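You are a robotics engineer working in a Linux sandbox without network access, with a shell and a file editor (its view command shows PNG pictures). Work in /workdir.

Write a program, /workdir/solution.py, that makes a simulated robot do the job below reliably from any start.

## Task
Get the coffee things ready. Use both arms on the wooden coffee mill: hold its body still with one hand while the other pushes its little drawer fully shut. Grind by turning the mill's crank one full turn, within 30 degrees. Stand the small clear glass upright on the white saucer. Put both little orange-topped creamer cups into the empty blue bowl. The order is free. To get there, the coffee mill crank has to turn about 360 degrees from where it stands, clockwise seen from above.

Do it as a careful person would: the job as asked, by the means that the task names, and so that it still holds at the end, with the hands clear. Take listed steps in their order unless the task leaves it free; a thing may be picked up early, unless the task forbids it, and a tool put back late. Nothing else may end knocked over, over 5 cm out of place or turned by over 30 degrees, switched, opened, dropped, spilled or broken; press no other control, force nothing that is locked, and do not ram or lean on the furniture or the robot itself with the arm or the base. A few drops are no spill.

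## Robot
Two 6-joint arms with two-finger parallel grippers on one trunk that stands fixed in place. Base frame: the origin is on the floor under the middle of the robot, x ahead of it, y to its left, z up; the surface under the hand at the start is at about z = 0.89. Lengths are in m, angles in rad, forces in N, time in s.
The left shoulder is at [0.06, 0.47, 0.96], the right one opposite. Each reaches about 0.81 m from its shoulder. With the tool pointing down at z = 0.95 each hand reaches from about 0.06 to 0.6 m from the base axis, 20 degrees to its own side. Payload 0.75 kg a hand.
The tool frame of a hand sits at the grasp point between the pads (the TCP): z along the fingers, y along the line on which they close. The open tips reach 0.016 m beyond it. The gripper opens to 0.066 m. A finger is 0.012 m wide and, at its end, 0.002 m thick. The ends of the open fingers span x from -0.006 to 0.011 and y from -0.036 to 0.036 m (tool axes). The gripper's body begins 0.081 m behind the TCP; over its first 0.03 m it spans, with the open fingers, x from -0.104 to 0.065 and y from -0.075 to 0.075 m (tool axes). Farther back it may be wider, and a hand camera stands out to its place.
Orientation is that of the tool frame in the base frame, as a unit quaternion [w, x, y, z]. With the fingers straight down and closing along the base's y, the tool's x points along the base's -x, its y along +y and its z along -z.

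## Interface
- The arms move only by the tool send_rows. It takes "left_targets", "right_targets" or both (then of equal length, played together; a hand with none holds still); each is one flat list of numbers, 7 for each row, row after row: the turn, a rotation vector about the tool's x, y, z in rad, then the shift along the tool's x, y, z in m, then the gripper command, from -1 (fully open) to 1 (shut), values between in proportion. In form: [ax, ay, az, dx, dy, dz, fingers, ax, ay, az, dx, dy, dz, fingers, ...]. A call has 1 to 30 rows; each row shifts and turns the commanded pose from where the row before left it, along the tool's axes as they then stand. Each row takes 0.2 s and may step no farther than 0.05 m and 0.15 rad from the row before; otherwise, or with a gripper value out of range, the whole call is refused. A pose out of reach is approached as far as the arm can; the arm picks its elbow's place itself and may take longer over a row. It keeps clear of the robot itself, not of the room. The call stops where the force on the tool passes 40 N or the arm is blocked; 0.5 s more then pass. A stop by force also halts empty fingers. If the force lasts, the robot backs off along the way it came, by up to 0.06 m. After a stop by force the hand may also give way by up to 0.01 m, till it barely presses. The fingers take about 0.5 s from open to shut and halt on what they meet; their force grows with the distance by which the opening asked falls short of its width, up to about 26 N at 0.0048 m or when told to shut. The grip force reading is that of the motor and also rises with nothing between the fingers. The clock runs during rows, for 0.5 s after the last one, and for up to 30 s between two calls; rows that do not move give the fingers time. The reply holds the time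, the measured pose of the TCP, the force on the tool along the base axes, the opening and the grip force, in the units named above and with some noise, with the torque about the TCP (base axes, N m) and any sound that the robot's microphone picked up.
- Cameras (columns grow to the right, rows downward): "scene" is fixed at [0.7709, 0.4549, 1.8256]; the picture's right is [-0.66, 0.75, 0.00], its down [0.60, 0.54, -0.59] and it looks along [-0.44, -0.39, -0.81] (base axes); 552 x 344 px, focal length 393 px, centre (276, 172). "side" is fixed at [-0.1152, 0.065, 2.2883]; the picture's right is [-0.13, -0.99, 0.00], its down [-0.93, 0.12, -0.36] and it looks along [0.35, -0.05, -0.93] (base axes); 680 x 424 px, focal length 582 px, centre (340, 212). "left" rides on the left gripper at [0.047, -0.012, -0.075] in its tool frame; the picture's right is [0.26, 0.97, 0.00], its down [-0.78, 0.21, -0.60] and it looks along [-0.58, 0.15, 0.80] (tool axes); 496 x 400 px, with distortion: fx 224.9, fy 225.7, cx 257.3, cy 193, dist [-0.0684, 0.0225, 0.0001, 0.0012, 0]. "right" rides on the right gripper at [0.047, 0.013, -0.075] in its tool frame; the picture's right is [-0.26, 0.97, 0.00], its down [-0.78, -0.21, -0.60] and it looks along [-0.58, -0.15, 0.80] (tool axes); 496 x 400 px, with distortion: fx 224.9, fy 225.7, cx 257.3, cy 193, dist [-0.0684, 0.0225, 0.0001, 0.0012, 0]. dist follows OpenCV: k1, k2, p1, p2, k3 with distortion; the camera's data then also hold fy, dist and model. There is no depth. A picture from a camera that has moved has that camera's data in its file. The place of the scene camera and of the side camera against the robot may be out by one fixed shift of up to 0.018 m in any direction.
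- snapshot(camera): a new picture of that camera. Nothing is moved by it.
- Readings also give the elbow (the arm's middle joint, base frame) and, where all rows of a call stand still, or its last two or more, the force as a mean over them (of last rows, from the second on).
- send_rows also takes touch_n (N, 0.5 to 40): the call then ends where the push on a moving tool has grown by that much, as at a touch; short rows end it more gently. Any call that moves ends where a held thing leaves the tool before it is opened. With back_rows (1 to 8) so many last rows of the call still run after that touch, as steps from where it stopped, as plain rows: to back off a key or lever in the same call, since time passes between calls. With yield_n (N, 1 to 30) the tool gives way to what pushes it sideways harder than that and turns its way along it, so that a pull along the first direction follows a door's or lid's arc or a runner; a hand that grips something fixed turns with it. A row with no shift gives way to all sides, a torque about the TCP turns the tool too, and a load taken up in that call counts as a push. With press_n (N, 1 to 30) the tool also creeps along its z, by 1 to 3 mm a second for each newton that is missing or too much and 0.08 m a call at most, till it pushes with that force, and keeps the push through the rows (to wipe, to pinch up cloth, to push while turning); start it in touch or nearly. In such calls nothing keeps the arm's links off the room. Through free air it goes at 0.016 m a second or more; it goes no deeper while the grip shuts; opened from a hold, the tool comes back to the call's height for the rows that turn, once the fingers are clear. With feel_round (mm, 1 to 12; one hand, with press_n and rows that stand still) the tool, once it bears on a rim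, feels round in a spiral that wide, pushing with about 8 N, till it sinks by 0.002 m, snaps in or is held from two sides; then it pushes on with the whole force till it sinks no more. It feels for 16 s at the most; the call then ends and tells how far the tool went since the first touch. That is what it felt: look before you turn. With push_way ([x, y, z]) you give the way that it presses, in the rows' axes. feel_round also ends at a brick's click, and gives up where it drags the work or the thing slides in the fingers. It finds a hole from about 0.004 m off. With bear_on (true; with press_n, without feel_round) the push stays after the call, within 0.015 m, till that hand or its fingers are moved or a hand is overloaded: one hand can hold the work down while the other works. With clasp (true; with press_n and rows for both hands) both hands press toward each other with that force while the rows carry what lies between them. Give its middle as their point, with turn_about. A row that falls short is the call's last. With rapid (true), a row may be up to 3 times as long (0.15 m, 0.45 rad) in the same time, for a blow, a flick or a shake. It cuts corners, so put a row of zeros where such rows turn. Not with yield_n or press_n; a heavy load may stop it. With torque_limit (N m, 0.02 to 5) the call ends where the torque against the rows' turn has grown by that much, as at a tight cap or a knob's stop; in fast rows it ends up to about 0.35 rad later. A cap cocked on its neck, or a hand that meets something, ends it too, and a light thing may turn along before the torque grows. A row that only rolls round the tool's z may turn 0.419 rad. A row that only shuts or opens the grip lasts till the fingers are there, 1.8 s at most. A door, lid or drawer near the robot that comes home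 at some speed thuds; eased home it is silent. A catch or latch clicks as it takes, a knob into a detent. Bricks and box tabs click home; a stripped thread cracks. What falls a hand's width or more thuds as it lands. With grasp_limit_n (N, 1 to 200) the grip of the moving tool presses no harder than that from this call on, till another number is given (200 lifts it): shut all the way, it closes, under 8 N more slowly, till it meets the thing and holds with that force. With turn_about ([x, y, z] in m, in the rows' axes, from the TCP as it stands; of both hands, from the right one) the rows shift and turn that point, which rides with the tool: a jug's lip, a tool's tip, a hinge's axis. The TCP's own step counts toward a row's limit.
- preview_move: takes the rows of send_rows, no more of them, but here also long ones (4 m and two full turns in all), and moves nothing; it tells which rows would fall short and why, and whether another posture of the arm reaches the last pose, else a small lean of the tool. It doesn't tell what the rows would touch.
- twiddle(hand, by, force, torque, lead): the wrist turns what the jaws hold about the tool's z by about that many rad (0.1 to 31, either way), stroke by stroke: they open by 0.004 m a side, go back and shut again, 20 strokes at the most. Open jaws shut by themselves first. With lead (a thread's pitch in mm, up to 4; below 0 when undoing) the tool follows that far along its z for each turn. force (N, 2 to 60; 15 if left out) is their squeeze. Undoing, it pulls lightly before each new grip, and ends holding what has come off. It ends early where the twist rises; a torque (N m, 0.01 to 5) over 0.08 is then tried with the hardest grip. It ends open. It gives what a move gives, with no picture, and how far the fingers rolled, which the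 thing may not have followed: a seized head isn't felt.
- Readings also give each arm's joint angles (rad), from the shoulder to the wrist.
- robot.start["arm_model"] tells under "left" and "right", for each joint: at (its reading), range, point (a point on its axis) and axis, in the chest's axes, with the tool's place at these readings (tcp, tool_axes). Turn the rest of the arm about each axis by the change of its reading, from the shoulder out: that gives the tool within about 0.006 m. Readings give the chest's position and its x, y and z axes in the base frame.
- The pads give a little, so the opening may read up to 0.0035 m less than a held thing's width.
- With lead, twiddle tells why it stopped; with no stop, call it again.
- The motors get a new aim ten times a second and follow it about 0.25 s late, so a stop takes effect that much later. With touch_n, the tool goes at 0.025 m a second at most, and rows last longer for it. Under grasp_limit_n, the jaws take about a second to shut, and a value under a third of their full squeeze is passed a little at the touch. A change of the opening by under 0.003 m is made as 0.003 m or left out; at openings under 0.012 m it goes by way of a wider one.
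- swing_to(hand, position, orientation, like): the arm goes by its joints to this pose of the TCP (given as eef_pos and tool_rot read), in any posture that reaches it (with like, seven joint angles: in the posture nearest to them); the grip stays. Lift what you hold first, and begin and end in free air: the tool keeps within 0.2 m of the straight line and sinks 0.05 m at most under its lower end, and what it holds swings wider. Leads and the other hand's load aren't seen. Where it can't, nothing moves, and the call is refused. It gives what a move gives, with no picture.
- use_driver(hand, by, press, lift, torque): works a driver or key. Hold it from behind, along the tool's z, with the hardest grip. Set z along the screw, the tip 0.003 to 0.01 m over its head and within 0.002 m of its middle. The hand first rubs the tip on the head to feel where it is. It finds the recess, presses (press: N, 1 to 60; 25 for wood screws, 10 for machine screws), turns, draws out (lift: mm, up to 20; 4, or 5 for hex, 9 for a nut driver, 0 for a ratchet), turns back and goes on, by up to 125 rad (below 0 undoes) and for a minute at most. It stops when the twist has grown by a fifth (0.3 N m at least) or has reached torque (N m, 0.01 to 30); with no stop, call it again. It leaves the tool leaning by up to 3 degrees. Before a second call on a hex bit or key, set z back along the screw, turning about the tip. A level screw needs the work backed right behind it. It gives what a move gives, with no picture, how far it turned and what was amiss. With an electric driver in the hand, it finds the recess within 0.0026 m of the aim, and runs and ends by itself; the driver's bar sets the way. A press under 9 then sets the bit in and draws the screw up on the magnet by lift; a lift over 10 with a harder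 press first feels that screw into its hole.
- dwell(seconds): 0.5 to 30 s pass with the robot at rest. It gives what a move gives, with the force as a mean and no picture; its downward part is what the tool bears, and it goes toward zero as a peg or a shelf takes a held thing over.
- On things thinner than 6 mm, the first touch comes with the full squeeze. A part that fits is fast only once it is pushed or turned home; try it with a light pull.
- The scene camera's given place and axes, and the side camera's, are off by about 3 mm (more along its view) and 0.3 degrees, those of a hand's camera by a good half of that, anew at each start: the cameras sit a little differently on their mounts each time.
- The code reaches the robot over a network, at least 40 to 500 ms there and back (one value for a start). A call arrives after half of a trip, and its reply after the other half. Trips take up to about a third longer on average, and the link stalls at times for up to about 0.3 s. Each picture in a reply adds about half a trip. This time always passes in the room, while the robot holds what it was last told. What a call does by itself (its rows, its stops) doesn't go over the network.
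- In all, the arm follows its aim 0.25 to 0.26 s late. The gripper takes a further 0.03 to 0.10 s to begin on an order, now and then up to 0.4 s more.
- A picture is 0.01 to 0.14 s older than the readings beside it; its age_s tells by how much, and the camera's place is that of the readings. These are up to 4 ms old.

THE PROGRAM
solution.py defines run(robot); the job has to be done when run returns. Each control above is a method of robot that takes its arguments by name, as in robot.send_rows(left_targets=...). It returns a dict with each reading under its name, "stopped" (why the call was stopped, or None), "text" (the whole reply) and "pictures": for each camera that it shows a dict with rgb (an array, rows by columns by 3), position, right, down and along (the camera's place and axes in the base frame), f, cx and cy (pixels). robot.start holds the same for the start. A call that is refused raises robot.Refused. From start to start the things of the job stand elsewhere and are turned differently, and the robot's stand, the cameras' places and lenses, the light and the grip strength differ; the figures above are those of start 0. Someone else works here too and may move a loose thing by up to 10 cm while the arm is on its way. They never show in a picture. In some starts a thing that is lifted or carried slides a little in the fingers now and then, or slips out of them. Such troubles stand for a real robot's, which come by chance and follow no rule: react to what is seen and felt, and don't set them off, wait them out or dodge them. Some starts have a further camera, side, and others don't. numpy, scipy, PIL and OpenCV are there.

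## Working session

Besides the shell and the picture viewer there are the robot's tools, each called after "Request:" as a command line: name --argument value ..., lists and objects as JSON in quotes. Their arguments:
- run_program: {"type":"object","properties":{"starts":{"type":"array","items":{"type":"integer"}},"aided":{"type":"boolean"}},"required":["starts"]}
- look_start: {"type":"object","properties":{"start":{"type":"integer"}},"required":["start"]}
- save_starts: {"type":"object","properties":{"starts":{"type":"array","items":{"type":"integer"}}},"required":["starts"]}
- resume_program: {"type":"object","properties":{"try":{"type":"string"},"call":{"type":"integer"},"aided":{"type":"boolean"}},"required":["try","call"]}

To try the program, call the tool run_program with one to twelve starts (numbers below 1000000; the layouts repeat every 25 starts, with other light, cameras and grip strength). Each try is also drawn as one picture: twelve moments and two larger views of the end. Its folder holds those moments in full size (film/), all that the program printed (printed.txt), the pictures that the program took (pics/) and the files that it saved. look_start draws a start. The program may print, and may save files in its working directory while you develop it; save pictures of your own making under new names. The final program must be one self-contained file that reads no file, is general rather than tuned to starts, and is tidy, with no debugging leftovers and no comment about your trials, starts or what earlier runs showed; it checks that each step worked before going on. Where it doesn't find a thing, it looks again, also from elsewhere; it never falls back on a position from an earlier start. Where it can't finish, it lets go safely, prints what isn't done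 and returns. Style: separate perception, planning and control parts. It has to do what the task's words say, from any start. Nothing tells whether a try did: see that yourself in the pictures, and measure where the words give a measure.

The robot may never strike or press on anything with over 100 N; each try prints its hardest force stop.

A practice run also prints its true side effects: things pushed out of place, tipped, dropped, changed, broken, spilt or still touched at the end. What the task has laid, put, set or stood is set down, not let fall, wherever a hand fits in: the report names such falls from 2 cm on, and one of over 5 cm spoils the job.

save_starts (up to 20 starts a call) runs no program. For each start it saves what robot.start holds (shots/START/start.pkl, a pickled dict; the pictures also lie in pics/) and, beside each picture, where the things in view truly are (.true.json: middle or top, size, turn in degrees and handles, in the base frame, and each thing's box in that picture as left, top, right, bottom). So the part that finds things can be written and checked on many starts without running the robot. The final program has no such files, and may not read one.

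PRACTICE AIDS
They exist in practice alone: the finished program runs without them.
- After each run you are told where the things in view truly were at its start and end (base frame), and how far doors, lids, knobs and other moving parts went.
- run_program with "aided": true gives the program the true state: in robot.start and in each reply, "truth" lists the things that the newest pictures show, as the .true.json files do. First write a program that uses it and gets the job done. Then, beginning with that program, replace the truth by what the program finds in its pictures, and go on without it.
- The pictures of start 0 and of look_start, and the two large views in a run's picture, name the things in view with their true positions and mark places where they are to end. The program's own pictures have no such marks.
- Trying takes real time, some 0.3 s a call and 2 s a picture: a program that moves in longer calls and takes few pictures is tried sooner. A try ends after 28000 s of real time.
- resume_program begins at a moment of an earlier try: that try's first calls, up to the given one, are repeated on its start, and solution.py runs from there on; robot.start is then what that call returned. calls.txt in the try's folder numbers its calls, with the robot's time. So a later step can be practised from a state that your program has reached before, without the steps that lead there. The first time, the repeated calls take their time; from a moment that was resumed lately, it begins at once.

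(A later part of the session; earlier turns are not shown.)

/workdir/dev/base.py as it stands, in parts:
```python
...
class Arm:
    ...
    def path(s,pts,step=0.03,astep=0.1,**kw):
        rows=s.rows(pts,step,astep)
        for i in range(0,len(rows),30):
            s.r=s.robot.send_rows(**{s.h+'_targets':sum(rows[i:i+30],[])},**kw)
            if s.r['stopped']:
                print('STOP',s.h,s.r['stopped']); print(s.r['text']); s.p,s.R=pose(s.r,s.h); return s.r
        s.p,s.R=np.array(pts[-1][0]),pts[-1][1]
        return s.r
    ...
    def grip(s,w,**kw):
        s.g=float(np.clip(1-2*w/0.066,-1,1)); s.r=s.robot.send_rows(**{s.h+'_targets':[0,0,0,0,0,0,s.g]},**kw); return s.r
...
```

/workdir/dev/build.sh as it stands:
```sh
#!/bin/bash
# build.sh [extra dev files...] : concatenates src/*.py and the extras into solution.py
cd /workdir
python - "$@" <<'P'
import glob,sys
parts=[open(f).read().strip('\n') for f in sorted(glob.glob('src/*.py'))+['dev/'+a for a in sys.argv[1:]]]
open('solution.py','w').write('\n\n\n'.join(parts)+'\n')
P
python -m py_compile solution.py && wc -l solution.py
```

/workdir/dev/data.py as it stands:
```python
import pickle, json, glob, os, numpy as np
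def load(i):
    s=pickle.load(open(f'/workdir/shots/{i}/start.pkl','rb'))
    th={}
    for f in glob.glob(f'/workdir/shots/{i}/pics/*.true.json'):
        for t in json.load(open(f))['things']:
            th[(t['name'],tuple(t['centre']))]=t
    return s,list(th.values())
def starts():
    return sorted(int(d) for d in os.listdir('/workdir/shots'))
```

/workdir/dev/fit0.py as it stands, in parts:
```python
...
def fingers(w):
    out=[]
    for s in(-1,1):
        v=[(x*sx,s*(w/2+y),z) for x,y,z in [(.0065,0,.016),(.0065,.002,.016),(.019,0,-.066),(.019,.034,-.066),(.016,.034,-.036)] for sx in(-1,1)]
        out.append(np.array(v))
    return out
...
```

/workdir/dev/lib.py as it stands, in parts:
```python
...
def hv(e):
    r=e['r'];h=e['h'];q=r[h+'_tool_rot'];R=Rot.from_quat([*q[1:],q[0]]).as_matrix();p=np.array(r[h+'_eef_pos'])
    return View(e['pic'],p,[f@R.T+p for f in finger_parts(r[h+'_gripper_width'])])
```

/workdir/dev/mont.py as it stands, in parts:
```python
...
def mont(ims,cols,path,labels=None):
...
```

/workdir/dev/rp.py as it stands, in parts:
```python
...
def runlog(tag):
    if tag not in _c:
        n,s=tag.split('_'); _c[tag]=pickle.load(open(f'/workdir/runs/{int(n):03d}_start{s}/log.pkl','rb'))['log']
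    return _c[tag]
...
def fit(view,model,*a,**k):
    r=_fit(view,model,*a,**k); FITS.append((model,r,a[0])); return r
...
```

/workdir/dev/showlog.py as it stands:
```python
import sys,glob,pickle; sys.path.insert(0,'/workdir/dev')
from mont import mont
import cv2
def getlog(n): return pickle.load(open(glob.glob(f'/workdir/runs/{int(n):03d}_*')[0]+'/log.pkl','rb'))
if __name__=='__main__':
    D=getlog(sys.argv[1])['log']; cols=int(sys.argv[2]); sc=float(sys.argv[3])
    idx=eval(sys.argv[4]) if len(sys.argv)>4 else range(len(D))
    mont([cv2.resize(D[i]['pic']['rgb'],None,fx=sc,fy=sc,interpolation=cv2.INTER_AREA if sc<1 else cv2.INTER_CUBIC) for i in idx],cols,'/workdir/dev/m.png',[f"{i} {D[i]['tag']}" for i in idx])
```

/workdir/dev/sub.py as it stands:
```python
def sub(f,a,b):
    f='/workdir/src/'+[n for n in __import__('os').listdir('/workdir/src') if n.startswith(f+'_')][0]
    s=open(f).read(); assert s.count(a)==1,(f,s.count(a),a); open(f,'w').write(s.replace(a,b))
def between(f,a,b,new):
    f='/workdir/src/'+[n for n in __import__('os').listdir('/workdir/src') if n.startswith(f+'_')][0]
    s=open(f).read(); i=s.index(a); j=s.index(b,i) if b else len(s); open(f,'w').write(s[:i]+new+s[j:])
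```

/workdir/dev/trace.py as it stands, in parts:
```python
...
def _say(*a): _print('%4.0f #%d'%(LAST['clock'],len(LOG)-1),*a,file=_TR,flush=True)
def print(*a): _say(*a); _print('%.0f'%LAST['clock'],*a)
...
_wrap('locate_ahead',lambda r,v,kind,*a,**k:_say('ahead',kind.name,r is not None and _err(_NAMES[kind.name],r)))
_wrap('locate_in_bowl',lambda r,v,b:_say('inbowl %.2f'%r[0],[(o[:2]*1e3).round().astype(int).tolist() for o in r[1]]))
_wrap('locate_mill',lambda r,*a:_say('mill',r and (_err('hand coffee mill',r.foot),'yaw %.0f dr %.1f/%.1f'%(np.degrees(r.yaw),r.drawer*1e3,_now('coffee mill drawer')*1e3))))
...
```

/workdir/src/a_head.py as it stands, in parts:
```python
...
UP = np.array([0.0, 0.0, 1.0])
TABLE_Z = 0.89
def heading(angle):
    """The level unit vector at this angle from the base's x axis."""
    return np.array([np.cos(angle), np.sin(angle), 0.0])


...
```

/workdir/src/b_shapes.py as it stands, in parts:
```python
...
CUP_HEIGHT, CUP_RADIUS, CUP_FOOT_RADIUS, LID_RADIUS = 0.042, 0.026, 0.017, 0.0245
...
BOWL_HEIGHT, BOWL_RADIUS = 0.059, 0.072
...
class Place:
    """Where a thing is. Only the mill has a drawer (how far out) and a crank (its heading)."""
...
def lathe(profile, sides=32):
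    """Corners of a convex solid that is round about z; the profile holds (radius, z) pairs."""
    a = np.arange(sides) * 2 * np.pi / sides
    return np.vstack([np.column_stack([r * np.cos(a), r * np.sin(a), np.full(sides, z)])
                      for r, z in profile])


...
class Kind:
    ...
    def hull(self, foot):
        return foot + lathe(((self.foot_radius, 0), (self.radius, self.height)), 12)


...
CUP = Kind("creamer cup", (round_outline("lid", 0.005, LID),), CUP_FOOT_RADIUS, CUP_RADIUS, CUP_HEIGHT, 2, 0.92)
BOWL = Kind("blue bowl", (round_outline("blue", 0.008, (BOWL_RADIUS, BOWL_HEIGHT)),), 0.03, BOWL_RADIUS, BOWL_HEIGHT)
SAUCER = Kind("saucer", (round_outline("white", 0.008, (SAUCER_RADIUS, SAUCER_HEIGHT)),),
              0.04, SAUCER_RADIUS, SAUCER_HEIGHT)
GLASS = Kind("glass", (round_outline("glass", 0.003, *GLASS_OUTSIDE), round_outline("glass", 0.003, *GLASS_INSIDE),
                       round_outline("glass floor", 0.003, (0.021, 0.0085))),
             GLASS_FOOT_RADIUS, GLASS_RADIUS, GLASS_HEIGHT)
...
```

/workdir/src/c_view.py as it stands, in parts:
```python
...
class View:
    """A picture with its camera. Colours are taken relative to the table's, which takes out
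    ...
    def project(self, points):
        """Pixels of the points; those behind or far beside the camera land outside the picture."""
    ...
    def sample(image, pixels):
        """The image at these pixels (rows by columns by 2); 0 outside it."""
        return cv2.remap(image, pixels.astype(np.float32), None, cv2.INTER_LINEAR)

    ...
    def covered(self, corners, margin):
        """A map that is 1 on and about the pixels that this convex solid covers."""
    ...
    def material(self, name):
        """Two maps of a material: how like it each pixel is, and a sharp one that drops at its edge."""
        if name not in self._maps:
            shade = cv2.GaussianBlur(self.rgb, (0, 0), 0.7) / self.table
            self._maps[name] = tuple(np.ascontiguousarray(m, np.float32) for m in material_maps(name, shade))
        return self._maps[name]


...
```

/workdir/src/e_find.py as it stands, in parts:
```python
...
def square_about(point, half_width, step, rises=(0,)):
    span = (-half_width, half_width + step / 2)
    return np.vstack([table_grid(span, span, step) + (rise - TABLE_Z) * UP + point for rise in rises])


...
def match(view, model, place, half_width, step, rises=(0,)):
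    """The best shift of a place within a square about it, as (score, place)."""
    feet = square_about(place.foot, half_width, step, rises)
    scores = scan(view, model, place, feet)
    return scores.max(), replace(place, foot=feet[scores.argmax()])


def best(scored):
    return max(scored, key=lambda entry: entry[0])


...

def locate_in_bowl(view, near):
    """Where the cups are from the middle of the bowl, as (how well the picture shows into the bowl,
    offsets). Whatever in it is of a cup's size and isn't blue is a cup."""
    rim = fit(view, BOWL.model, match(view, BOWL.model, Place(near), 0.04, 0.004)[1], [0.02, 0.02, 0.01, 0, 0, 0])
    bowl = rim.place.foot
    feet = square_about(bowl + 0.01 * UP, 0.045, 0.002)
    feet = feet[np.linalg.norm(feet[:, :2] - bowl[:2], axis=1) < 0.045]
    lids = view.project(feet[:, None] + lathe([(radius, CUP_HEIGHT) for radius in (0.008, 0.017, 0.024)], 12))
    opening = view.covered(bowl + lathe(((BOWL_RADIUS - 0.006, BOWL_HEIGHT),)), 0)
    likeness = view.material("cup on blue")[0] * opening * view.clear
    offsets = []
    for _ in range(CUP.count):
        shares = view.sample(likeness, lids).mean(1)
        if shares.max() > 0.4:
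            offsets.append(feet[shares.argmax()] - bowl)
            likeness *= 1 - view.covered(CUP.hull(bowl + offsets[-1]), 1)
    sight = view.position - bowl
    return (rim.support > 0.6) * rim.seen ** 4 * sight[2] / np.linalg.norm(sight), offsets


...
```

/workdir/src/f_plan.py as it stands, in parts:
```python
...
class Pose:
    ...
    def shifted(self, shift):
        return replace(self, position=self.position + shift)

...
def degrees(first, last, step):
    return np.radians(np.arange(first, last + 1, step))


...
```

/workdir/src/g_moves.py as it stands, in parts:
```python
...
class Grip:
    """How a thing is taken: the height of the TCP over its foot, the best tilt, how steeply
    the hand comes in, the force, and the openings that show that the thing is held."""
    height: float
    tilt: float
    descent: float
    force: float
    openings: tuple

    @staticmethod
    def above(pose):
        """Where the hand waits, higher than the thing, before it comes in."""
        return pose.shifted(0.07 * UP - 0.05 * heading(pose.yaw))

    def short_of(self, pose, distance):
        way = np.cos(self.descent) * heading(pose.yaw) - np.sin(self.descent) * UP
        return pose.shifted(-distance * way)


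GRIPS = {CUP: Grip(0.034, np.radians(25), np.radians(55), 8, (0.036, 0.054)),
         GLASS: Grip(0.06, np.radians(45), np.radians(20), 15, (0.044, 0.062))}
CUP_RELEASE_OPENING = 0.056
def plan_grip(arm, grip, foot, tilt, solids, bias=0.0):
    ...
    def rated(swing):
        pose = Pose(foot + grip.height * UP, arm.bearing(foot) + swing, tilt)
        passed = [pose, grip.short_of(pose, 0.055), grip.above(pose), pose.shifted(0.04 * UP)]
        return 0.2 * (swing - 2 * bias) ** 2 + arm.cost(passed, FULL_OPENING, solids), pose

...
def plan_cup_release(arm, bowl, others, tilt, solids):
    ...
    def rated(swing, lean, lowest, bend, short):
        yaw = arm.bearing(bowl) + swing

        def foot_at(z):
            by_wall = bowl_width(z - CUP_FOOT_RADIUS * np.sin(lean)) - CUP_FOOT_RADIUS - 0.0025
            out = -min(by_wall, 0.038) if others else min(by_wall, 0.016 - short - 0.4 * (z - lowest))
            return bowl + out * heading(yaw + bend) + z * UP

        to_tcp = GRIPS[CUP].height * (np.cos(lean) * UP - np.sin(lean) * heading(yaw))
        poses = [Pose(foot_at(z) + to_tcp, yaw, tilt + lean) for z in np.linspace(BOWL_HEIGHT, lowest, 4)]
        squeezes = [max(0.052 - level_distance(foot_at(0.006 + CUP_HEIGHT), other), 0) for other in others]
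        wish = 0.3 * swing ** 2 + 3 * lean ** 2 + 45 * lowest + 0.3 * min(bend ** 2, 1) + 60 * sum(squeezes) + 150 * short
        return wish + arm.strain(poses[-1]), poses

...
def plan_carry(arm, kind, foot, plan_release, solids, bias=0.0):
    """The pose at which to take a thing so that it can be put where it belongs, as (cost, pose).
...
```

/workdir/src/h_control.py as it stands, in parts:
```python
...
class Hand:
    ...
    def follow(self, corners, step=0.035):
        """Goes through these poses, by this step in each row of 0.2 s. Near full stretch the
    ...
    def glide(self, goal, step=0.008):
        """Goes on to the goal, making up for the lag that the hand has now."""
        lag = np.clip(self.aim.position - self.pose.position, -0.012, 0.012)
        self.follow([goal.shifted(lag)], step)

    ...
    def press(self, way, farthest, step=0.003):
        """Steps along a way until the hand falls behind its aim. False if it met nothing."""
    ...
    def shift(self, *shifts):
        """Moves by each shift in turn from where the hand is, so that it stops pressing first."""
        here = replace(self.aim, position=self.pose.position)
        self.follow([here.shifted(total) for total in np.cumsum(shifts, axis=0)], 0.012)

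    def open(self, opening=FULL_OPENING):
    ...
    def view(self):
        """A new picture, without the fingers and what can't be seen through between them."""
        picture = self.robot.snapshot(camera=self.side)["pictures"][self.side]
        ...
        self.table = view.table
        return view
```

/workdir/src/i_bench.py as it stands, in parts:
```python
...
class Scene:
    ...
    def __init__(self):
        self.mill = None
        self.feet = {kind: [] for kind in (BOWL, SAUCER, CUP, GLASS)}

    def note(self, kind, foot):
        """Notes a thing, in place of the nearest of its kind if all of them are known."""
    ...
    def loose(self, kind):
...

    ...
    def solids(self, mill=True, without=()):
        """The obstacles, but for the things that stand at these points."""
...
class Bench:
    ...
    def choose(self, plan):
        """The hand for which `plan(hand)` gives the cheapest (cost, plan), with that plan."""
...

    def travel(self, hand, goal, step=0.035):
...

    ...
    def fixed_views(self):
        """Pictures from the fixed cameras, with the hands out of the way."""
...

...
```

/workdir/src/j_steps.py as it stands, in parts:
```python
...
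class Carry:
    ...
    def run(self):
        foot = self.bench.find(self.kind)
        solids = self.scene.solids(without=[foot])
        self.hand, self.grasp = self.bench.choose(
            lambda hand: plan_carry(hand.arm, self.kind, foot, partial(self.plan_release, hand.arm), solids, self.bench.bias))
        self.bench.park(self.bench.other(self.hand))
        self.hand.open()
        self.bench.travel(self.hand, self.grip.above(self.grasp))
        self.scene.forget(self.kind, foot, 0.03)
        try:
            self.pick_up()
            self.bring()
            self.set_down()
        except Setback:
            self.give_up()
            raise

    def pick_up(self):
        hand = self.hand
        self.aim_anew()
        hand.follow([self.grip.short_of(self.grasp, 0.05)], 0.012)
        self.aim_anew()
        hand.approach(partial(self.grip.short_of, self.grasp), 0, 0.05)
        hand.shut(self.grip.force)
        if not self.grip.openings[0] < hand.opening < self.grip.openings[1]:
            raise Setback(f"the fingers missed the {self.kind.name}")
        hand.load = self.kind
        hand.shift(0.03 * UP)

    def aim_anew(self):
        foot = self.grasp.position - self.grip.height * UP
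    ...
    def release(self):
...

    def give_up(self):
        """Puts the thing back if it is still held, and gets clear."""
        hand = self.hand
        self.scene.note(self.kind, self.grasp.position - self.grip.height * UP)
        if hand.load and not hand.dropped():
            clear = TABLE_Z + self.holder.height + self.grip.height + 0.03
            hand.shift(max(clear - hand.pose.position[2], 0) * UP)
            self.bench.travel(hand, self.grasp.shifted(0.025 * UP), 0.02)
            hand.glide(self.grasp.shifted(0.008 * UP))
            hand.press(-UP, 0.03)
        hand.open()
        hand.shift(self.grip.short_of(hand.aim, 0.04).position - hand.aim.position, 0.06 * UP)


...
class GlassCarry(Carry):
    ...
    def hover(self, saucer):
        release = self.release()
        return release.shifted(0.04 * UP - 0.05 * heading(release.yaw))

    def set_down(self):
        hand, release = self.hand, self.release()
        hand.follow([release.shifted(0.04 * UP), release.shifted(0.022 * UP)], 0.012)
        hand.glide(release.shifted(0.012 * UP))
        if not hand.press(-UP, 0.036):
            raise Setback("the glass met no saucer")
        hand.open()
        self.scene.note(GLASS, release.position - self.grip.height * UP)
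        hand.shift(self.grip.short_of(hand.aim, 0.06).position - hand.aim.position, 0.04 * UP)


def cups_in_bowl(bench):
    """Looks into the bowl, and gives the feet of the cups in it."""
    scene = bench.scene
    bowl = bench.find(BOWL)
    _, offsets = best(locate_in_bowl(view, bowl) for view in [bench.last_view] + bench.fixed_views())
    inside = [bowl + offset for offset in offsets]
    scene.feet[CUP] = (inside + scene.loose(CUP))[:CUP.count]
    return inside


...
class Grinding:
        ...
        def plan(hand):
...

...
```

View /workdir/dev/m.png

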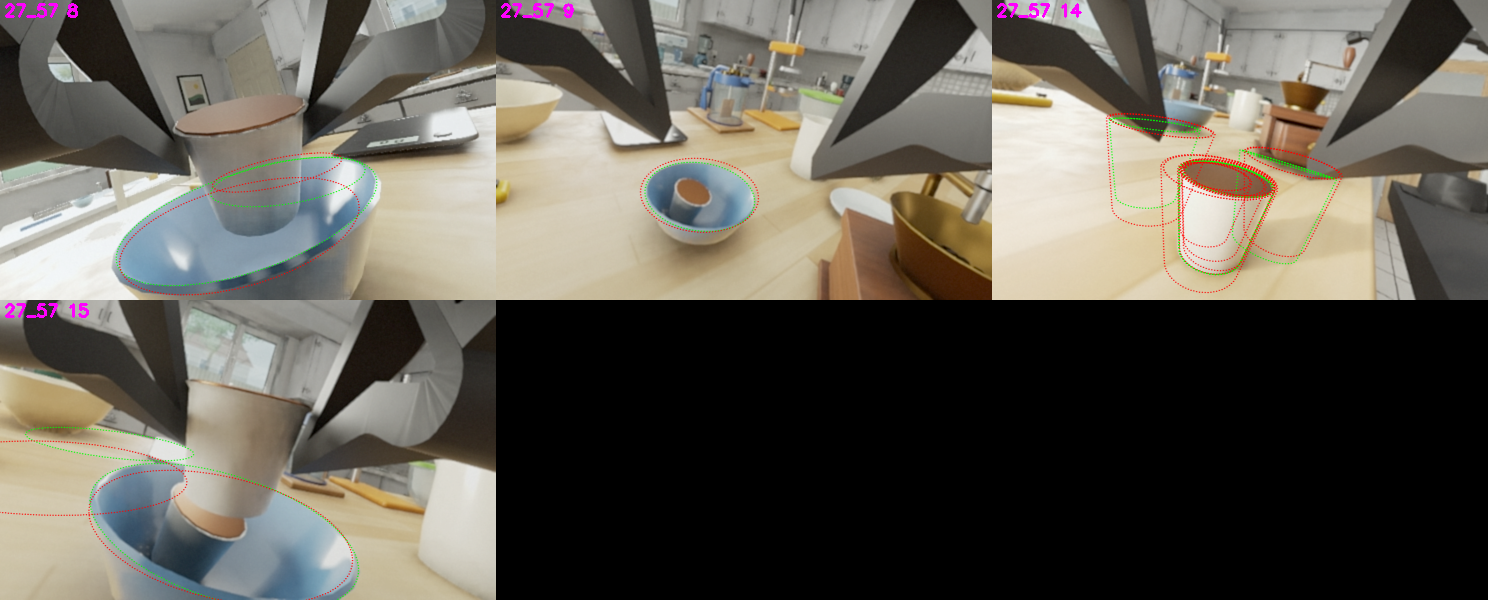

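```bash
cd /workdir && cat > dev/t41.py <<'E'
import glob,pickle,numpy as np,os,sys
for d in sorted(sum([glob.glob('/workdir/runs/%03d*'%int(a)) for a in sys.argv[1:]],[]),key=lambda d:int(d.split('start')[1])%25):
    if not os.path.exists(d+'/log.pkl'): continue
    L=pickle.load(open(d+'/log.pkl','rb'))['log']
    out=[]
    for e in L:
        if any(c[0]=='locate_in_bowl' for c in e.get('calls',[])):
            b=np.array(e['truth']['cereal bowl'][0]['centre']); b[2]=.89
            cs=[(np.round((np.array(t['centre'])-b)*1e3).astype(int).tolist(),t['tilt']) for t in e['truth']['creamer cup'] if np.hypot(*(np.array(t['centre'])-b)[:2])<.08]
            if cs: out.append(' '.join('%d,%d,%d/%d'%(*c,t) for c,t in cs))
    s=int(d.split('start')[1]); print(s%25,d[-12:].split('/')[-1],'%.2f %.2f'%tuple(b[:2]),' | '.join(out))
E
python dev/t41.py 22 24 25 26 27; python - <<'E'
import pickle
L=pickle.load(open('/workdir/runs/027_start57/log.pkl','rb'))['log']
print(L[11]['truth']['creamer cup'])
E
```

```text
0 026_start25 0.60 0.25 12,-7,27/0 | 20,-9,31/16 -20,8,34/6
1 024_start1 0.57 0.15 12,-8,27/0 | -18,13,34/8 19,-13,32/19
1 026_start26 0.57 0.15 13,-9,27/0 | 17,-13,31/16 -17,12,34/5
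2 025_start27 0.57 0.20 12,-9,27/0 | -21,10,35/9 17,-10,30/13
3 025_start28 0.76 0.23 8,-2,27/0 | -28,6,39/18 15,-6,28/4
4 026_start29 0.60 0.19 14,0,27/0 | -20,10,35/5 21,-3,31/17
4 027_start29 0.60 0.19 15,-2,27/0 | -19,11,34/10 21,-7,32/19
5 024_start5 0.61 0.26 15,-4,27/0 | 21,-7,31/17 -19,10,35/5
5 026_start30 0.61 0.26 10,-4,27/0 | -21,6,35/8 20,-6,30/13
6 025_start31 0.74 0.22 12,-2,27/0 | -24,8,38/17 18,-5,30/11
7 024_start7 0.63 -0.01 8,-11,27/0 | 10,-13,29/6 -23,17,39/20
7 027_start57 0.63 -0.01 11,12,31/15 | -33,10,60/34 14,5,29/7
8 025_start33 0.61 0.24 13,-4,27/0 | 19,-7,30/12 -21,7,35/9
9 026_start34 0.69 0.13 8,-6,27/0 | 15,-11,29/8 -20,15,36/14
10 025_start35 0.69 0.23 11,0,27/0 | 18,-5,30/10 -23,7,36/13
11 024_start11 0.74 0.15 
11 025_start11 0.74 0.15 8,-4,27/0 | 16,-8,30/9 -22,12,38/13
12 026_start37 0.64 0.14 12,-5,27/0 | -19,14,36/7 18,-9,31/14
13 026_start38 0.57 0.14 12,-7,27/0 | 16,-11,30/12 -19,13,35/10
14 022_start14 0.56 0.23 13,-5,27/0 | -34,14,59/53 14,-4,27/0
14 024_start14 0.56 0.23 11,-3,27/0 | -19,10,36/4 20,-7,31/18
14 025_start14 0.56 0.23 13,-3,27/0 | 13,-3,27/0 | -19,11,36/6 19,-7,31/16
15 022_start15 0.66 0.32 15,-2,27/0 | 17,-3,29/6 -27,3,37/17
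15 027_start40 0.66 0.32 11,-2,27/0 | -22,2,35/9 20,-2,31/13
16 022_start41 0.66 0.07 9,-9,27/0 | 13,-13,29/8 -21,14,38/15
16 024_start16 0.66 0.07 7,-9,27/0 | -20,13,37/11 15,-12,30/11
16 024_start41 0.66 0.07 11,-9,27/0 | 14,-12,30/10 -20,14,38/11
16 025_start41 0.66 0.07 11,-9,27/0 | 13,-10,28/4 -23,17,40/18
16 026_start41 0.66 0.07 10,-8,27/0 | 10,-8,27/0 | 13,-12,29/8 -21,17,37/23
17 027_start42 0.69 0.08 10,-9,27/0 | -22,10,37/9 16,-11,30/12
18 022_start18 0.65 0.20 10,-7,27/0 | 17,-13,31/15 -21,7,36/6
18 027_start43 0.65 0.20 12,-8,27/0 | -20,10,36/8 17,-11,31/14
19 022_start19 0.62 0.25 11,-4,27/0 | 12,-3,27/0 -35,14,60/55
19 024_start19 0.62 0.24 12,-4,27/0 | 19,-5,31/15 -20,10,37/8
19 027_start44 0.62 0.24 12,-4,27/0 | 19,-6,31/15 -21,8,37/7
20 027_start45 0.55 0.23 -13,7,27/0
21 022_start21 0.64 0.18 11,-8,27/0 | 15,-13,31/15 -18,13,37/6
21 027_start46 0.64 0.18 11,-7,27/0 | 15,-12,30/13 -19,14,37/10
22 022_start47 0.75 0.19 11,-6,27/0 | 15,-8,28/2 -25,13,38/20
23 027_start48 0.74 0.20 14,-1,27/0 | 17,-2,29/9 -26,13,38/22
24 022_start24 0.66 0.10 12,-8,27/0 | 16,-9,29/8 -21,12,36/13
24 027_start49 0.66 0.10 10,-9,27/0 | -23,12,37/16 14,-10,29/6
[{'name': 'creamer cup', 'centre': [0.332, 0.246, 0.911], 'size': [0.052, 0.052, 0.042], 'yaw': 109.0, 'tilt': 0, 'foot_top_z': [0.89, 0.932]}, {'name': 'creamer cup', 'centre': [0.639, -0.003, 0.921], 'size': [0.052, 0.052, 0.042], 'yaw': 41.0, 'tilt': 15, 'foot_top_z': [0.893, 0.949]}]
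```

```bash
cd /workdir && cat dev/lib.py | head -60; cat > dev/t42.py <<'E'
from rp import *
import glob,os
def shares_in(view,near,name):
    rim = fit(view, BOWL.model, match(view, BOWL.model, Place(near), 0.04, 0.004)[1], [0.02, 0.02, 0.01, 0, 0, 0])
    bowl = rim.place.foot
    feet = square_about(bowl + 0.01 * UP, 0.045, 0.002)
    feet = feet[np.linalg.norm(feet[:, :2] - bowl[:2], axis=1) < 0.045]
    lids = view.project(feet[:, None] + lathe([(radius, CUP_HEIGHT) for radius in (0.008, 0.017, 0.024)], 12))
    opening = view.covered(bowl + lathe(((BOWL_RADIUS - 0.006, BOWL_HEIGHT),)), 0)
    likeness = view.material(name)[0] * opening * view.clear
    out=[]
    for _ in range(3):
        shares = view.sample(likeness, lids).mean(1)
        out.append(shares.max()); likeness *= 1 - view.covered(CUP.hull(feet[shares.argmax()]), 1)
    return out
rows=[]
for d in sorted(glob.glob('/workdir/runs/02[2-9]*')+glob.glob('/workdir/runs/0[3-9]*')):
    if not os.path.exists(d+'/log.pkl'): continue
    L=pickle.load(open(d+'/log.pkl','rb'))['log']
    for i,e in enumerate(L):
        cs=[c for c in e.get('calls',[]) if c[0]=='locate_in_bowl']
        if not cs: continue
        b=np.array(e['truth']['cereal bowl'][0]['centre'])
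        n=sum(np.hypot(*(np.array(t['centre'])-b)[:2])<.07 for t in e['truth']['creamer cup'])
        for j in range(i,max(i-3,-1),-1):
            if L[j]['cam'] in('scene','side'): v=View(L[j]['pic'])
            else: v=hv(L[j])
            rows.append((d.split('/')[-1],j,L[j]['cam'],n,shares_in(v,cs[0][1][0],'cup on blue')))
            if L[j]['cam'] not in('scene','side'): break
for cam in (('left','right'),('scene',),('side',)):
    R=[r for r in rows if r[2] in cam]
    tr=sorted((r[4][r[3]-1],r[0],r[1],r[3]) for r in R if r[3]); ph=sorted(((r[4][r[3]],r[0],r[1],r[3]) for r in R),reverse=True)
    print(cam,len(R),'\n true',[('%.2f'%a,b[1:],c,n) for a,b,c,n in tr[:8]],'\n phantom',[('%.2f'%a,b[1:],c,n) for a,b,c,n in ph[:8]])
E
cd dev && time python t42.py
```

```text
import sys,glob,time,pickle; sys.path.insert(0,'/workdir/dev')
for _f in sorted(glob.glob('/workdir/src/*.py')): exec(compile(open(_f).read(),_f,'exec'))
from data import load,starts
from showlog import getlog,mont
np.set_printoptions(precision=4,suppress=True,linewidth=160)
def T(th,n): return [np.array(t['centre'][:2]+[.89]) for t in th if t['name']==n]
def overlay(view,items,sc=2,gamma=.7,crop=None):
    im=cv2.resize((255*np.clip((view.rgb-4)/255.,0,1)**gamma).astype(np.uint8),None,fx=sc,fy=sc,interpolation=cv2.INTER_CUBIC); allp=[]
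    for model,place,skew,col in items:
        piv=view.position if view.tcp is None else view.tcp
        for o in model:
            parts=[(p-piv)@turn(skew)+piv for p in outline_corners(o,place)]
            px,_=outline_pixels(view,np.vstack(parts),trace(view,parts,3)); allp.append(px)
            for u in px: cv2.circle(im,tuple(np.round(np.clip((u+.5)*sc-.5,-1e4,1e4)*16).astype(int).tolist()),11,col,-1,cv2.LINE_AA,4)
    if crop:
        c=np.clip(np.vstack(allp).mean(0)*sc,0,np.array(im.shape[1::-1])).astype(int); im=np.pad(im,((crop,crop),(crop,crop),(0,0)))[c[1]+crop//2:c[1]+crop//2+crop,c[0]+crop//2:c[0]+crop//2+crop]
    return im
from scipy.spatial.transform import Rotation as Rot
def hv(e):
    r=e['r'];h=e['h'];q=r[h+'_tool_rot'];R=Rot.from_quat([*q[1:],q[0]]).as_matrix();p=np.array(r[h+'_eef_pos'])
    return View(e['pic'],p,[f@R.T+p for f in finger_parts(r[h+'_gripper_width'])])
('left', 'right') 143 
 true [('0.50', '23_start14', 16, np.int64(2)), ('0.54', '22_start19', 16, np.int64(2)), ('0.54', '22_start14', 23, np.int64(2)), ('0.56', '23_start19', 16, np.int64(2)), ('0.61', '25_start11', 16, np.int64(2)), ('0.64', '27_start43', 16, np.int64(2)), ('0.67', '25_start31', 16, np.int64(2)), ('0.69', '26_start41', 22, np.int64(2))] 
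 phantom [('0.51', '27_start57', 16, np.int64(2)), ('0.49', '27_start45', 2, np.int64(0)), ('0.48', '27_start45', 9, np.int64(1)), ('0.44', '26_start30', 2, np.int64(0)), ('0.42', '22_start18', 2, np.int64(0)), ('0.42', '26_start38', 2, np.int64(0)), ('0.38', '27_start43', 2, np.int64(0)), ('0.37', '24_start5', 2, np.int64(0))]
('scene',) 143 
 true [('0.28', '23_start14', 17, np.int64(2)), ('0.28', '22_start14', 24, np.int64(2)), ('0.61', '22_start19', 17, np.int64(2)), ('0.66', '23_start19', 17, np.int64(2)), ('0.70', '24_start14', 24, np.int64(2)), ('0.72', '25_start14', 24, np.int64(2)), ('0.75', '23_start1', 17, np.int64(2)), ('0.75', '24_start1', 17, np.int64(2))] 
 phantom [('0.36', '24_start1', 3, np.int64(0)), ('0.36', '23_start1', 3, np.int64(0)), ('0.34', '27_start43', 3, np.int64(0)), ('0.34', '25_start41', 3, np.int64(0)), ('0.33', '26_start41', 3, np.int64(0)), ('0.33', '24_start41', 3, np.int64(0)), ('0.33', '22_start41', 3, np.int64(0)), ('0.33', '25_start28', 3, np.int64(0))]
('side',) 143 
 true [('0.56', '22_start19', 18, np.int64(2)), ('0.62', '23_start19', 18, np.int64(2)), ('0.71', '27_start57', 18, np.int64(2)), ('0.73', '23_start14', 18, np.int64(2)), ('0.79', '22_start14', 25, np.int64(2)), ('0.79', '26_start37', 18, np.int64(2)), ('0.85', '25_start33', 18, np.int64(2)), ('0.86', '27_start40', 18, np.int64(2))] 
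 phantom [('0.25', '22_start18', 4, np.int64(0)), ('0.20', '27_start57', 4, np.int64(0)), ('0.19', '27_start42', 9, np.int64(0)), ('0.19', '27_start42', 4, np.int64(0)), ('0.15', '27_start57', 18, np.int64(2)), ('0.13', '26_start30', 4, np.int64(0)), ('0.13', '23_start14', 18, np.int64(2)), ('0.12', '27_start57', 11, np.int64(1))]
real	0m11.339s
user	0m11.025s
sys	0m0.411s
```

```bash
cd /workdir/dev && cat > t43.py <<'E'
from rp import *
import os
for d in sorted(glob.glob('/workdir/runs/02[2-9]*')+glob.glob('/workdir/runs/0[3-9]*')):
    if not os.path.exists(d+'/log.pkl'): continue
    if len(sys.argv)>1 and int(d.split('/')[-1][:3])<int(sys.argv[1]): continue
    L=pickle.load(open(d+'/log.pkl','rb'))['log']; out=[]
    for i,e in enumerate(L):
        if e['cam'] in('scene','side'): continue
        r=e['r'];h=e['h'];w=r[h+'_gripper_width']
        for c in e.get('calls',[]):
            if c[0]=='locate' and c[1][0] in('saucer',) and w<0.06:
                q=r[h+'_tool_rot'];R=Rot.from_quat([*q[1:],q[0]]).as_matrix();p=np.array(r[h+'_eef_pos'])
                t=e['truth']['small glass'][0]; yaw=np.arctan2(-R[0,1],R[1,1]); dd=np.array(t['centre'])-p
                out.append('w%.1f tilt%.0f (%.0f %.0f %.0f)/%d foot%.0f'%(w*1e3,np.degrees(np.arccos(-R[2,2])),dd@heading(yaw)*1e3,dd@heading(yaw+np.pi/2)*1e3,dd[2]*1e3,t['tilt'],(t['foot_top_z'][0]-.89)*1e3))
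    if out: print(d.split('/')[-1],' | '.join(out))
E
python t43.py
```

```text
022_start14 w52.8 tilt22 (-0 2 -11)/0 foot39
022_start15 w53.0 tilt45 (-5 -3 -14)/3 foot40
022_start18 w51.5 tilt37 (0 -1 -17)/0 foot39
022_start19 w54.9 tilt30 (1 -0 -10)/0 foot43
022_start21 w54.0 tilt37 (1 1 -24)/1 foot39
022_start24 w52.6 tilt45 (-5 -7 -18)/3 foot35
022_start41 w51.8 tilt37 (2 -5 -21)/3 foot38
022_start47 w52.2 tilt45 (-5 3 -14)/2 foot44
025_start11 w54.2 tilt46 (0 3 -18)/1 foot50
025_start14 w52.8 tilt22 (-1 2 -12)/0 foot41
025_start27 w51.9 tilt37 (-4 -2 -12)/1 foot41
025_start28 w52.8 tilt37 (-0 -8 -20)/1 foot35
025_start31 w51.1 tilt37 (6 4 -16)/1 foot44
025_start33 w53.3 tilt30 (-1 1 -17)/0 foot41
025_start35 w51.7 tilt37 (-4 -1 -20)/0 foot36
025_start41 w51.8 tilt37 (4 -6 -20)/3 foot37
026_start25 w51.2 tilt37 (1 -2 -20)/0 foot37
026_start26 w51.0 tilt37 (-4 -2 -13)/4 foot34
026_start29 w54.4 tilt37 (0 1 -12)/1 foot41
026_start30 w54.8 tilt37 (2 9 -9)/0 foot49
026_start34 w51.2 tilt45 (-6 0 -18)/1 foot40
026_start37 w55.0 tilt37 (-3 -0 -16)/3 foot39
026_start38 w51.2 tilt37 (-1 4 -12)/2 foot40
026_start41 w51.8 tilt37 (3 -5 -21)/2 foot38
027_start29 w54.8 tilt37 (3 -0 -13)/1 foot42
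027_start40 w55.1 tilt45 (0 -2 -20)/1 foot38
027_start42 w54.1 tilt37 (-4 -2 -12)/1 foot43
027_start43 w53.2 tilt38 (-6 -2 -36)/2 foot23
027_start44 w55.0 tilt30 (-2 0 -12)/0 foot44
027_start45 w55.1 tilt37 (3 1 -54)/11 foot-3 | w55.1 tilt37 (3 1 -54)/11 foot-1 | w55.1 tilt37 (4 1 -54)/11 foot1 | w51.6 tilt52 (2 1 -21)/2 foot38 | w51.6 tilt52 (2 1 -21)/2 foot36 | w51.6 tilt51 (1 1 -21)/3 foot34
027_start46 w53.8 tilt37 (1 1 -21)/0 foot37
027_start48 w52.2 tilt23 (0 1 -17)/0 foot42
027_start49 w55.4 tilt37 (4 -4 -21)/0 foot38
027_start57 w54.5 tilt37 (4 -2 -20)/2 foot36
```

```bash
cd /workdir/dev && cat > t44.py <<'E'
from rp import *
ims=[];labs=[]
for tag in sys.argv[1:]:
    L=runlog(tag)
    for i,e in enumerate(L):
        if e['cam'] in('scene','side'): continue
        if any(c[0]=='locate' and c[1][0]=='saucer' for c in e.get('calls',[])) and e['r'][e['h']+'_gripper_width']<.06:
            ims.append(np.ascontiguousarray(e['pic']['rgb'][::-1,::-1][:, 60:436])); labs.append(f'{tag} {i}'); break
mont(ims,4,'/workdir/dev/m.png',labs)
E
python t44.py 27_43 27_45 27_49 27_48 27_40 26_30 26_25 25_11
```

```text
(no output)
```

View /workdir/dev/m.png

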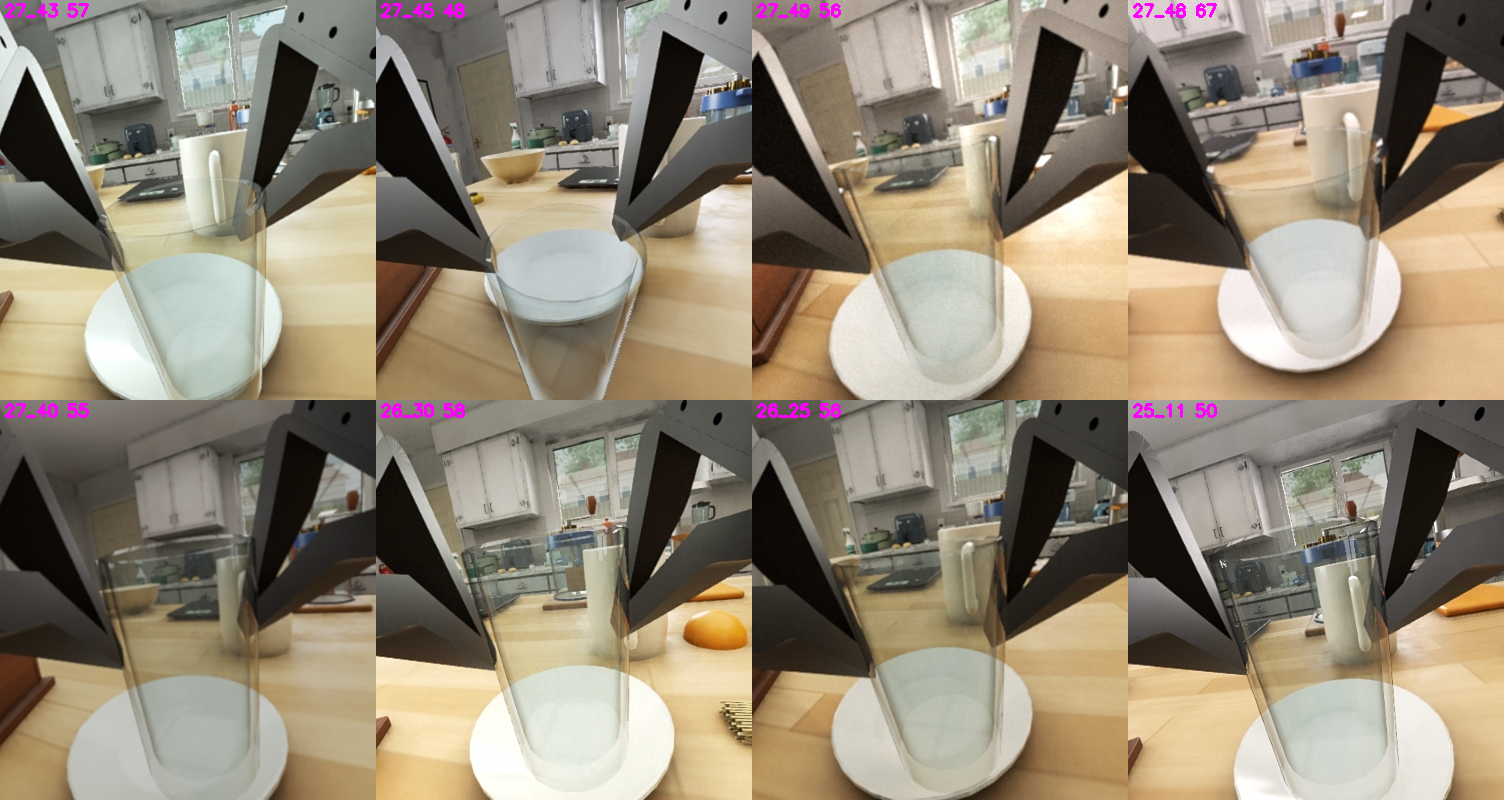

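```bash
cd /workdir/dev && python - <<'E'
from sub import *
sub('f','''    """How a thing is taken: the height of the TCP over its foot, the best tilt, how steeply
    the hand comes in, the force, and the openings that show that the thing is held."""
    height: float
    tilt: float
    descent: float
    force: float
    openings: tuple
''','''    """How a thing is taken: the height of the TCP over its foot, the best tilt, how steeply the
    hand comes in, the force, the openings that show that the thing is held, and how high it is
    carried, which leaves it room to slide in the fingers."""
    height: float
    tilt: float
    descent: float
    force: float
    openings: tuple
    lift: float
''')
sub('f','''GRIPS = {CUP: Grip(0.034, np.radians(25), np.radians(55), 8, (0.036, 0.054)),
         GLASS: Grip(0.06, np.radians(45), np.radians(20), 15, (0.044, 0.062))}''','''GRIPS = {CUP: Grip(0.034, np.radians(25), np.radians(55), 8, (0.036, 0.054), 0.03),
         GLASS: Grip(0.05, np.radians(45), np.radians(20), 22, (0.044, 0.062), 0.055)}''')
sub('f','pose.shifted(0.04 * UP)]\n        return 0.2','pose.shifted(grip.lift * UP)]\n        return 0.2')
sub('f','+ 60 * sum(squeezes) +','+ 3e4 * sum(np.square(squeezes)) +')
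sub('e','''def locate_in_bowl(view, near):
    """Where the cups are from the middle of the bowl, as (how well the picture shows into the bowl,
    offsets). Whatever in it is of a cup's size and isn't blue is a cup."""''','''def locate_in_bowl(view, near, most):
    """Where up to so many cups are from the middle of the bowl, as (how well the picture shows into
    the bowl, offsets). Whatever in it is of a cup's size and isn't blue is a cup."""''')
sub('e','''    for _ in range(CUP.count):
        shares = view.sample(likeness, lids).mean(1)
        if shares.max() > 0.4:''','''    for _ in range(most):
        shares = view.sample(likeness, lids).mean(1)
        if shares.max() > 0.45:''')
sub('i','''        self.feet = {kind: [] for kind in (BOWL, SAUCER, CUP, GLASS)}
''','''        self.feet = {kind: [] for kind in (BOWL, SAUCER, CUP, GLASS)}
        self.lifts = {CUP: 0, GLASS: 0}
''')
sub('j','''        solids = self.scene.solids(without=[foot])
        self.hand, self.grasp = self.bench.choose(
            lambda hand: plan_carry(hand.arm, self.kind, foot, partial(self.plan_release, hand.arm), solids, self.bench.bias))
''','''        self.hand, self.grasp = self.bench.choose(partial(self.plan, foot))
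''')
sub('j','''    def pick_up(self):
''','''    def plan(self, foot, hand):
        """The pose at which this hand would take the thing, as (cost, pose). A hand counts as
        better if it can also fetch the other one of a pair, which then comes in from the same side."""
        def carry(one):
            return plan_carry(hand.arm, self.kind, one, partial(self.plan_release, hand.arm),
                              self.scene.solids(without=[foot, one]), self.bench.bias)

        cost, pose = carry(foot)
        rest = [other for other in self.scene.loose(self.kind) if other is not foot]
        return cost + sum(min(carry(other)[0], cost + 2) for other in rest), pose

    def pick_up(self):
''')
sub('j','''        hand.load = self.kind
        hand.shift(0.03 * UP)
''','''        hand.load = self.kind
        self.scene.lifts[self.kind] += 1
        hand.shift(self.grip.lift * UP)
''')
sub('j','''            clear = TABLE_Z + self.holder.height + self.grip.height + 0.03
            hand.shift(max(clear - hand.pose.position[2], 0) * UP)
            self.bench.travel(hand, self.grasp.shifted(0.025 * UP), 0.02)
            hand.glide(self.grasp.shifted(0.008 * UP))
            hand.press(-UP, 0.03)
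''','''            clear = TABLE_Z + self.holder.height + self.grip.height + 0.035
            hand.shift(max(clear - hand.pose.position[2], 0) * UP)
            self.bench.travel(hand, self.grasp.shifted(self.grip.lift * UP), 0.02)
            self.lower(self.grasp)
''')
sub('j','''    def give_up(self):
''','''    def lower(self, pose):
        """Comes down toward a pose till the thing stands, which is sooner if it has slid. False if it met nothing."""
        self.hand.follow([pose.shifted(self.grip.lift * UP), pose.shifted(0.7 * self.grip.lift * UP)], 0.012)
        self.hand.glide(pose.shifted(0.5 * self.grip.lift * UP))
        return self.hand.press(-UP, 0.5 * self.grip.lift + 0.021)

    def give_up(self):
''')
sub('j','release.shifted(0.04 * UP - 0.05 * heading(release.yaw))','release.shifted(self.grip.lift * UP - 0.05 * heading(release.yaw))')
sub('j','''        hand.follow([release.shifted(0.04 * UP), release.shifted(0.022 * UP)], 0.012)
        hand.glide(release.shifted(0.012 * UP))
        if not hand.press(-UP, 0.036):
''','''        if not self.lower(release):
''')
sub('j','''    _, offsets = best(locate_in_bowl(view, bowl) for view in [bench.last_view] + bench.fixed_views())
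''','''    most = min(scene.lifts[CUP], CUP.count)
    if not most:
        return []
    _, offsets = best(locate_in_bowl(view, bowl, most) for view in [bench.last_view] + bench.fixed_views())
''')
s=open('trace.py').read().replace("lambda r,v,b:_say('inbowl","lambda r,v,b,n:_say('inbowl"); open('trace.py','w').write(s)
E
cat t15.py; ./build.sh hook.py trace.py
```

```text
from lib import *
dg=lambda a:int(round(np.degrees(wrap(a))))
for i in (eval(sys.argv[1]) if len(sys.argv)>1 else range(25)):
    s,th=load(i); L,R=Arm(s,'left'),Arm(s,'right'); t0=time.time()
    m=Place(T(th,'hand coffee mill')[0],np.radians(120),.06,np.radians(210)); bowl=T(th,'cereal bowl')[0]; sau=T(th,'saucer')[0]; gl=T(th,'small glass')[0]; cups=T(th,'creamer cup')
    st=lambda a,p:'%.3f'%np.linalg.norm(a.to_wrist(p))
    M=mill_solids(m)+crank_solids(m); out='%2d '%i; others=[]
    for k,c in enumerate(cups):
        base=[TABLE,pillar(GLASS,gl),pillar(SAUCER,sau)]+M+([pillar(CUP,cups[1])] if k==0 else [])
        rel=lambda t:plan_cup_release(L,bowl,others,t,base)
        cost,p=plan_carry(L,CUP,c,rel,base+[pillar(BOWL,bowl)])
        if p is None: out+='cup NONE '; continue
        c2,(e,*_,q)=rel(p.tilt); d=q.position-bowl
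        out+='cup %.1f t%d>%d y%d off %.0f z%.0f gap%.0f %s| '%(cost,dg(p.tilt),dg(q.tilt),dg(p.yaw-L.bearing(c)),d@heading(q.yaw)*1e3,d[2]*1e3,1e3*min(L.gaps(u,hand_points(.056,.004),[Basin(bowl)])[0] for u in (e,q,q.shifted(.02*UP)))/8,st(L,q)); others=[bowl+.012*heading(q.yaw)]
    if len(sys.argv)>2: print(out,'%.1fs'%(time.time()-t0)); continue
    base=[TABLE,pillar(BOWL,bowl)]+M
    cost,p=plan_carry(R,GLASS,gl,lambda t:plan_grip(R,GRIPS[GLASS],sau+.007*UP,t,base),base+[pillar(SAUCER,sau)])
    out+='glass %.1f '%cost+('t%d y%d %s| '%(dg(p.tilt),dg(p.yaw-R.bearing(gl)),st(R,p)) if p else '')
    base=[TABLE,pillar(BOWL,bowl),pillar(GLASS,gl),pillar(SAUCER,sau)]
    cost,p=plan_hold(R,m,base+M); out+='hold %.1f '%cost+('t%d y%d %s| '%(dg(p.tilt),dg(p.yaw),st(R,p)) if p else '')
    cost,p=plan_push(L,m,base+crank_solids(m)); out+='push %.1f '%cost+('%d t%d %s'%(dg(p[0]),dg(p[1]),st(L,push_pose(m,0,*p))) if p else '')
    print(out,'%.1fs'%(time.time()-t0))
1912 solution.pyTraceback (most recent call last):
  File "<stdin>", line 2, in <module>
  File "/workdir/dev/sub.py", line 3, in sub
    s=open(f).read(); assert s.count(a)==1,(f,s.count(a),a); open(f,'w').write(s.replace(a,b))
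                             ^^^^^^^^^^^^^
AssertionError: ('/workdir/src/f_plan.py', 0, '    """How a thing is taken: the height of the TCP over its foot, the best tilt, how steeply\n    the hand comes in, the force, and the openings that show that the thing is held."""\n    height: float\n    tilt: float\n    descent: float\n    force: float\n    openings: tuple\n')
```

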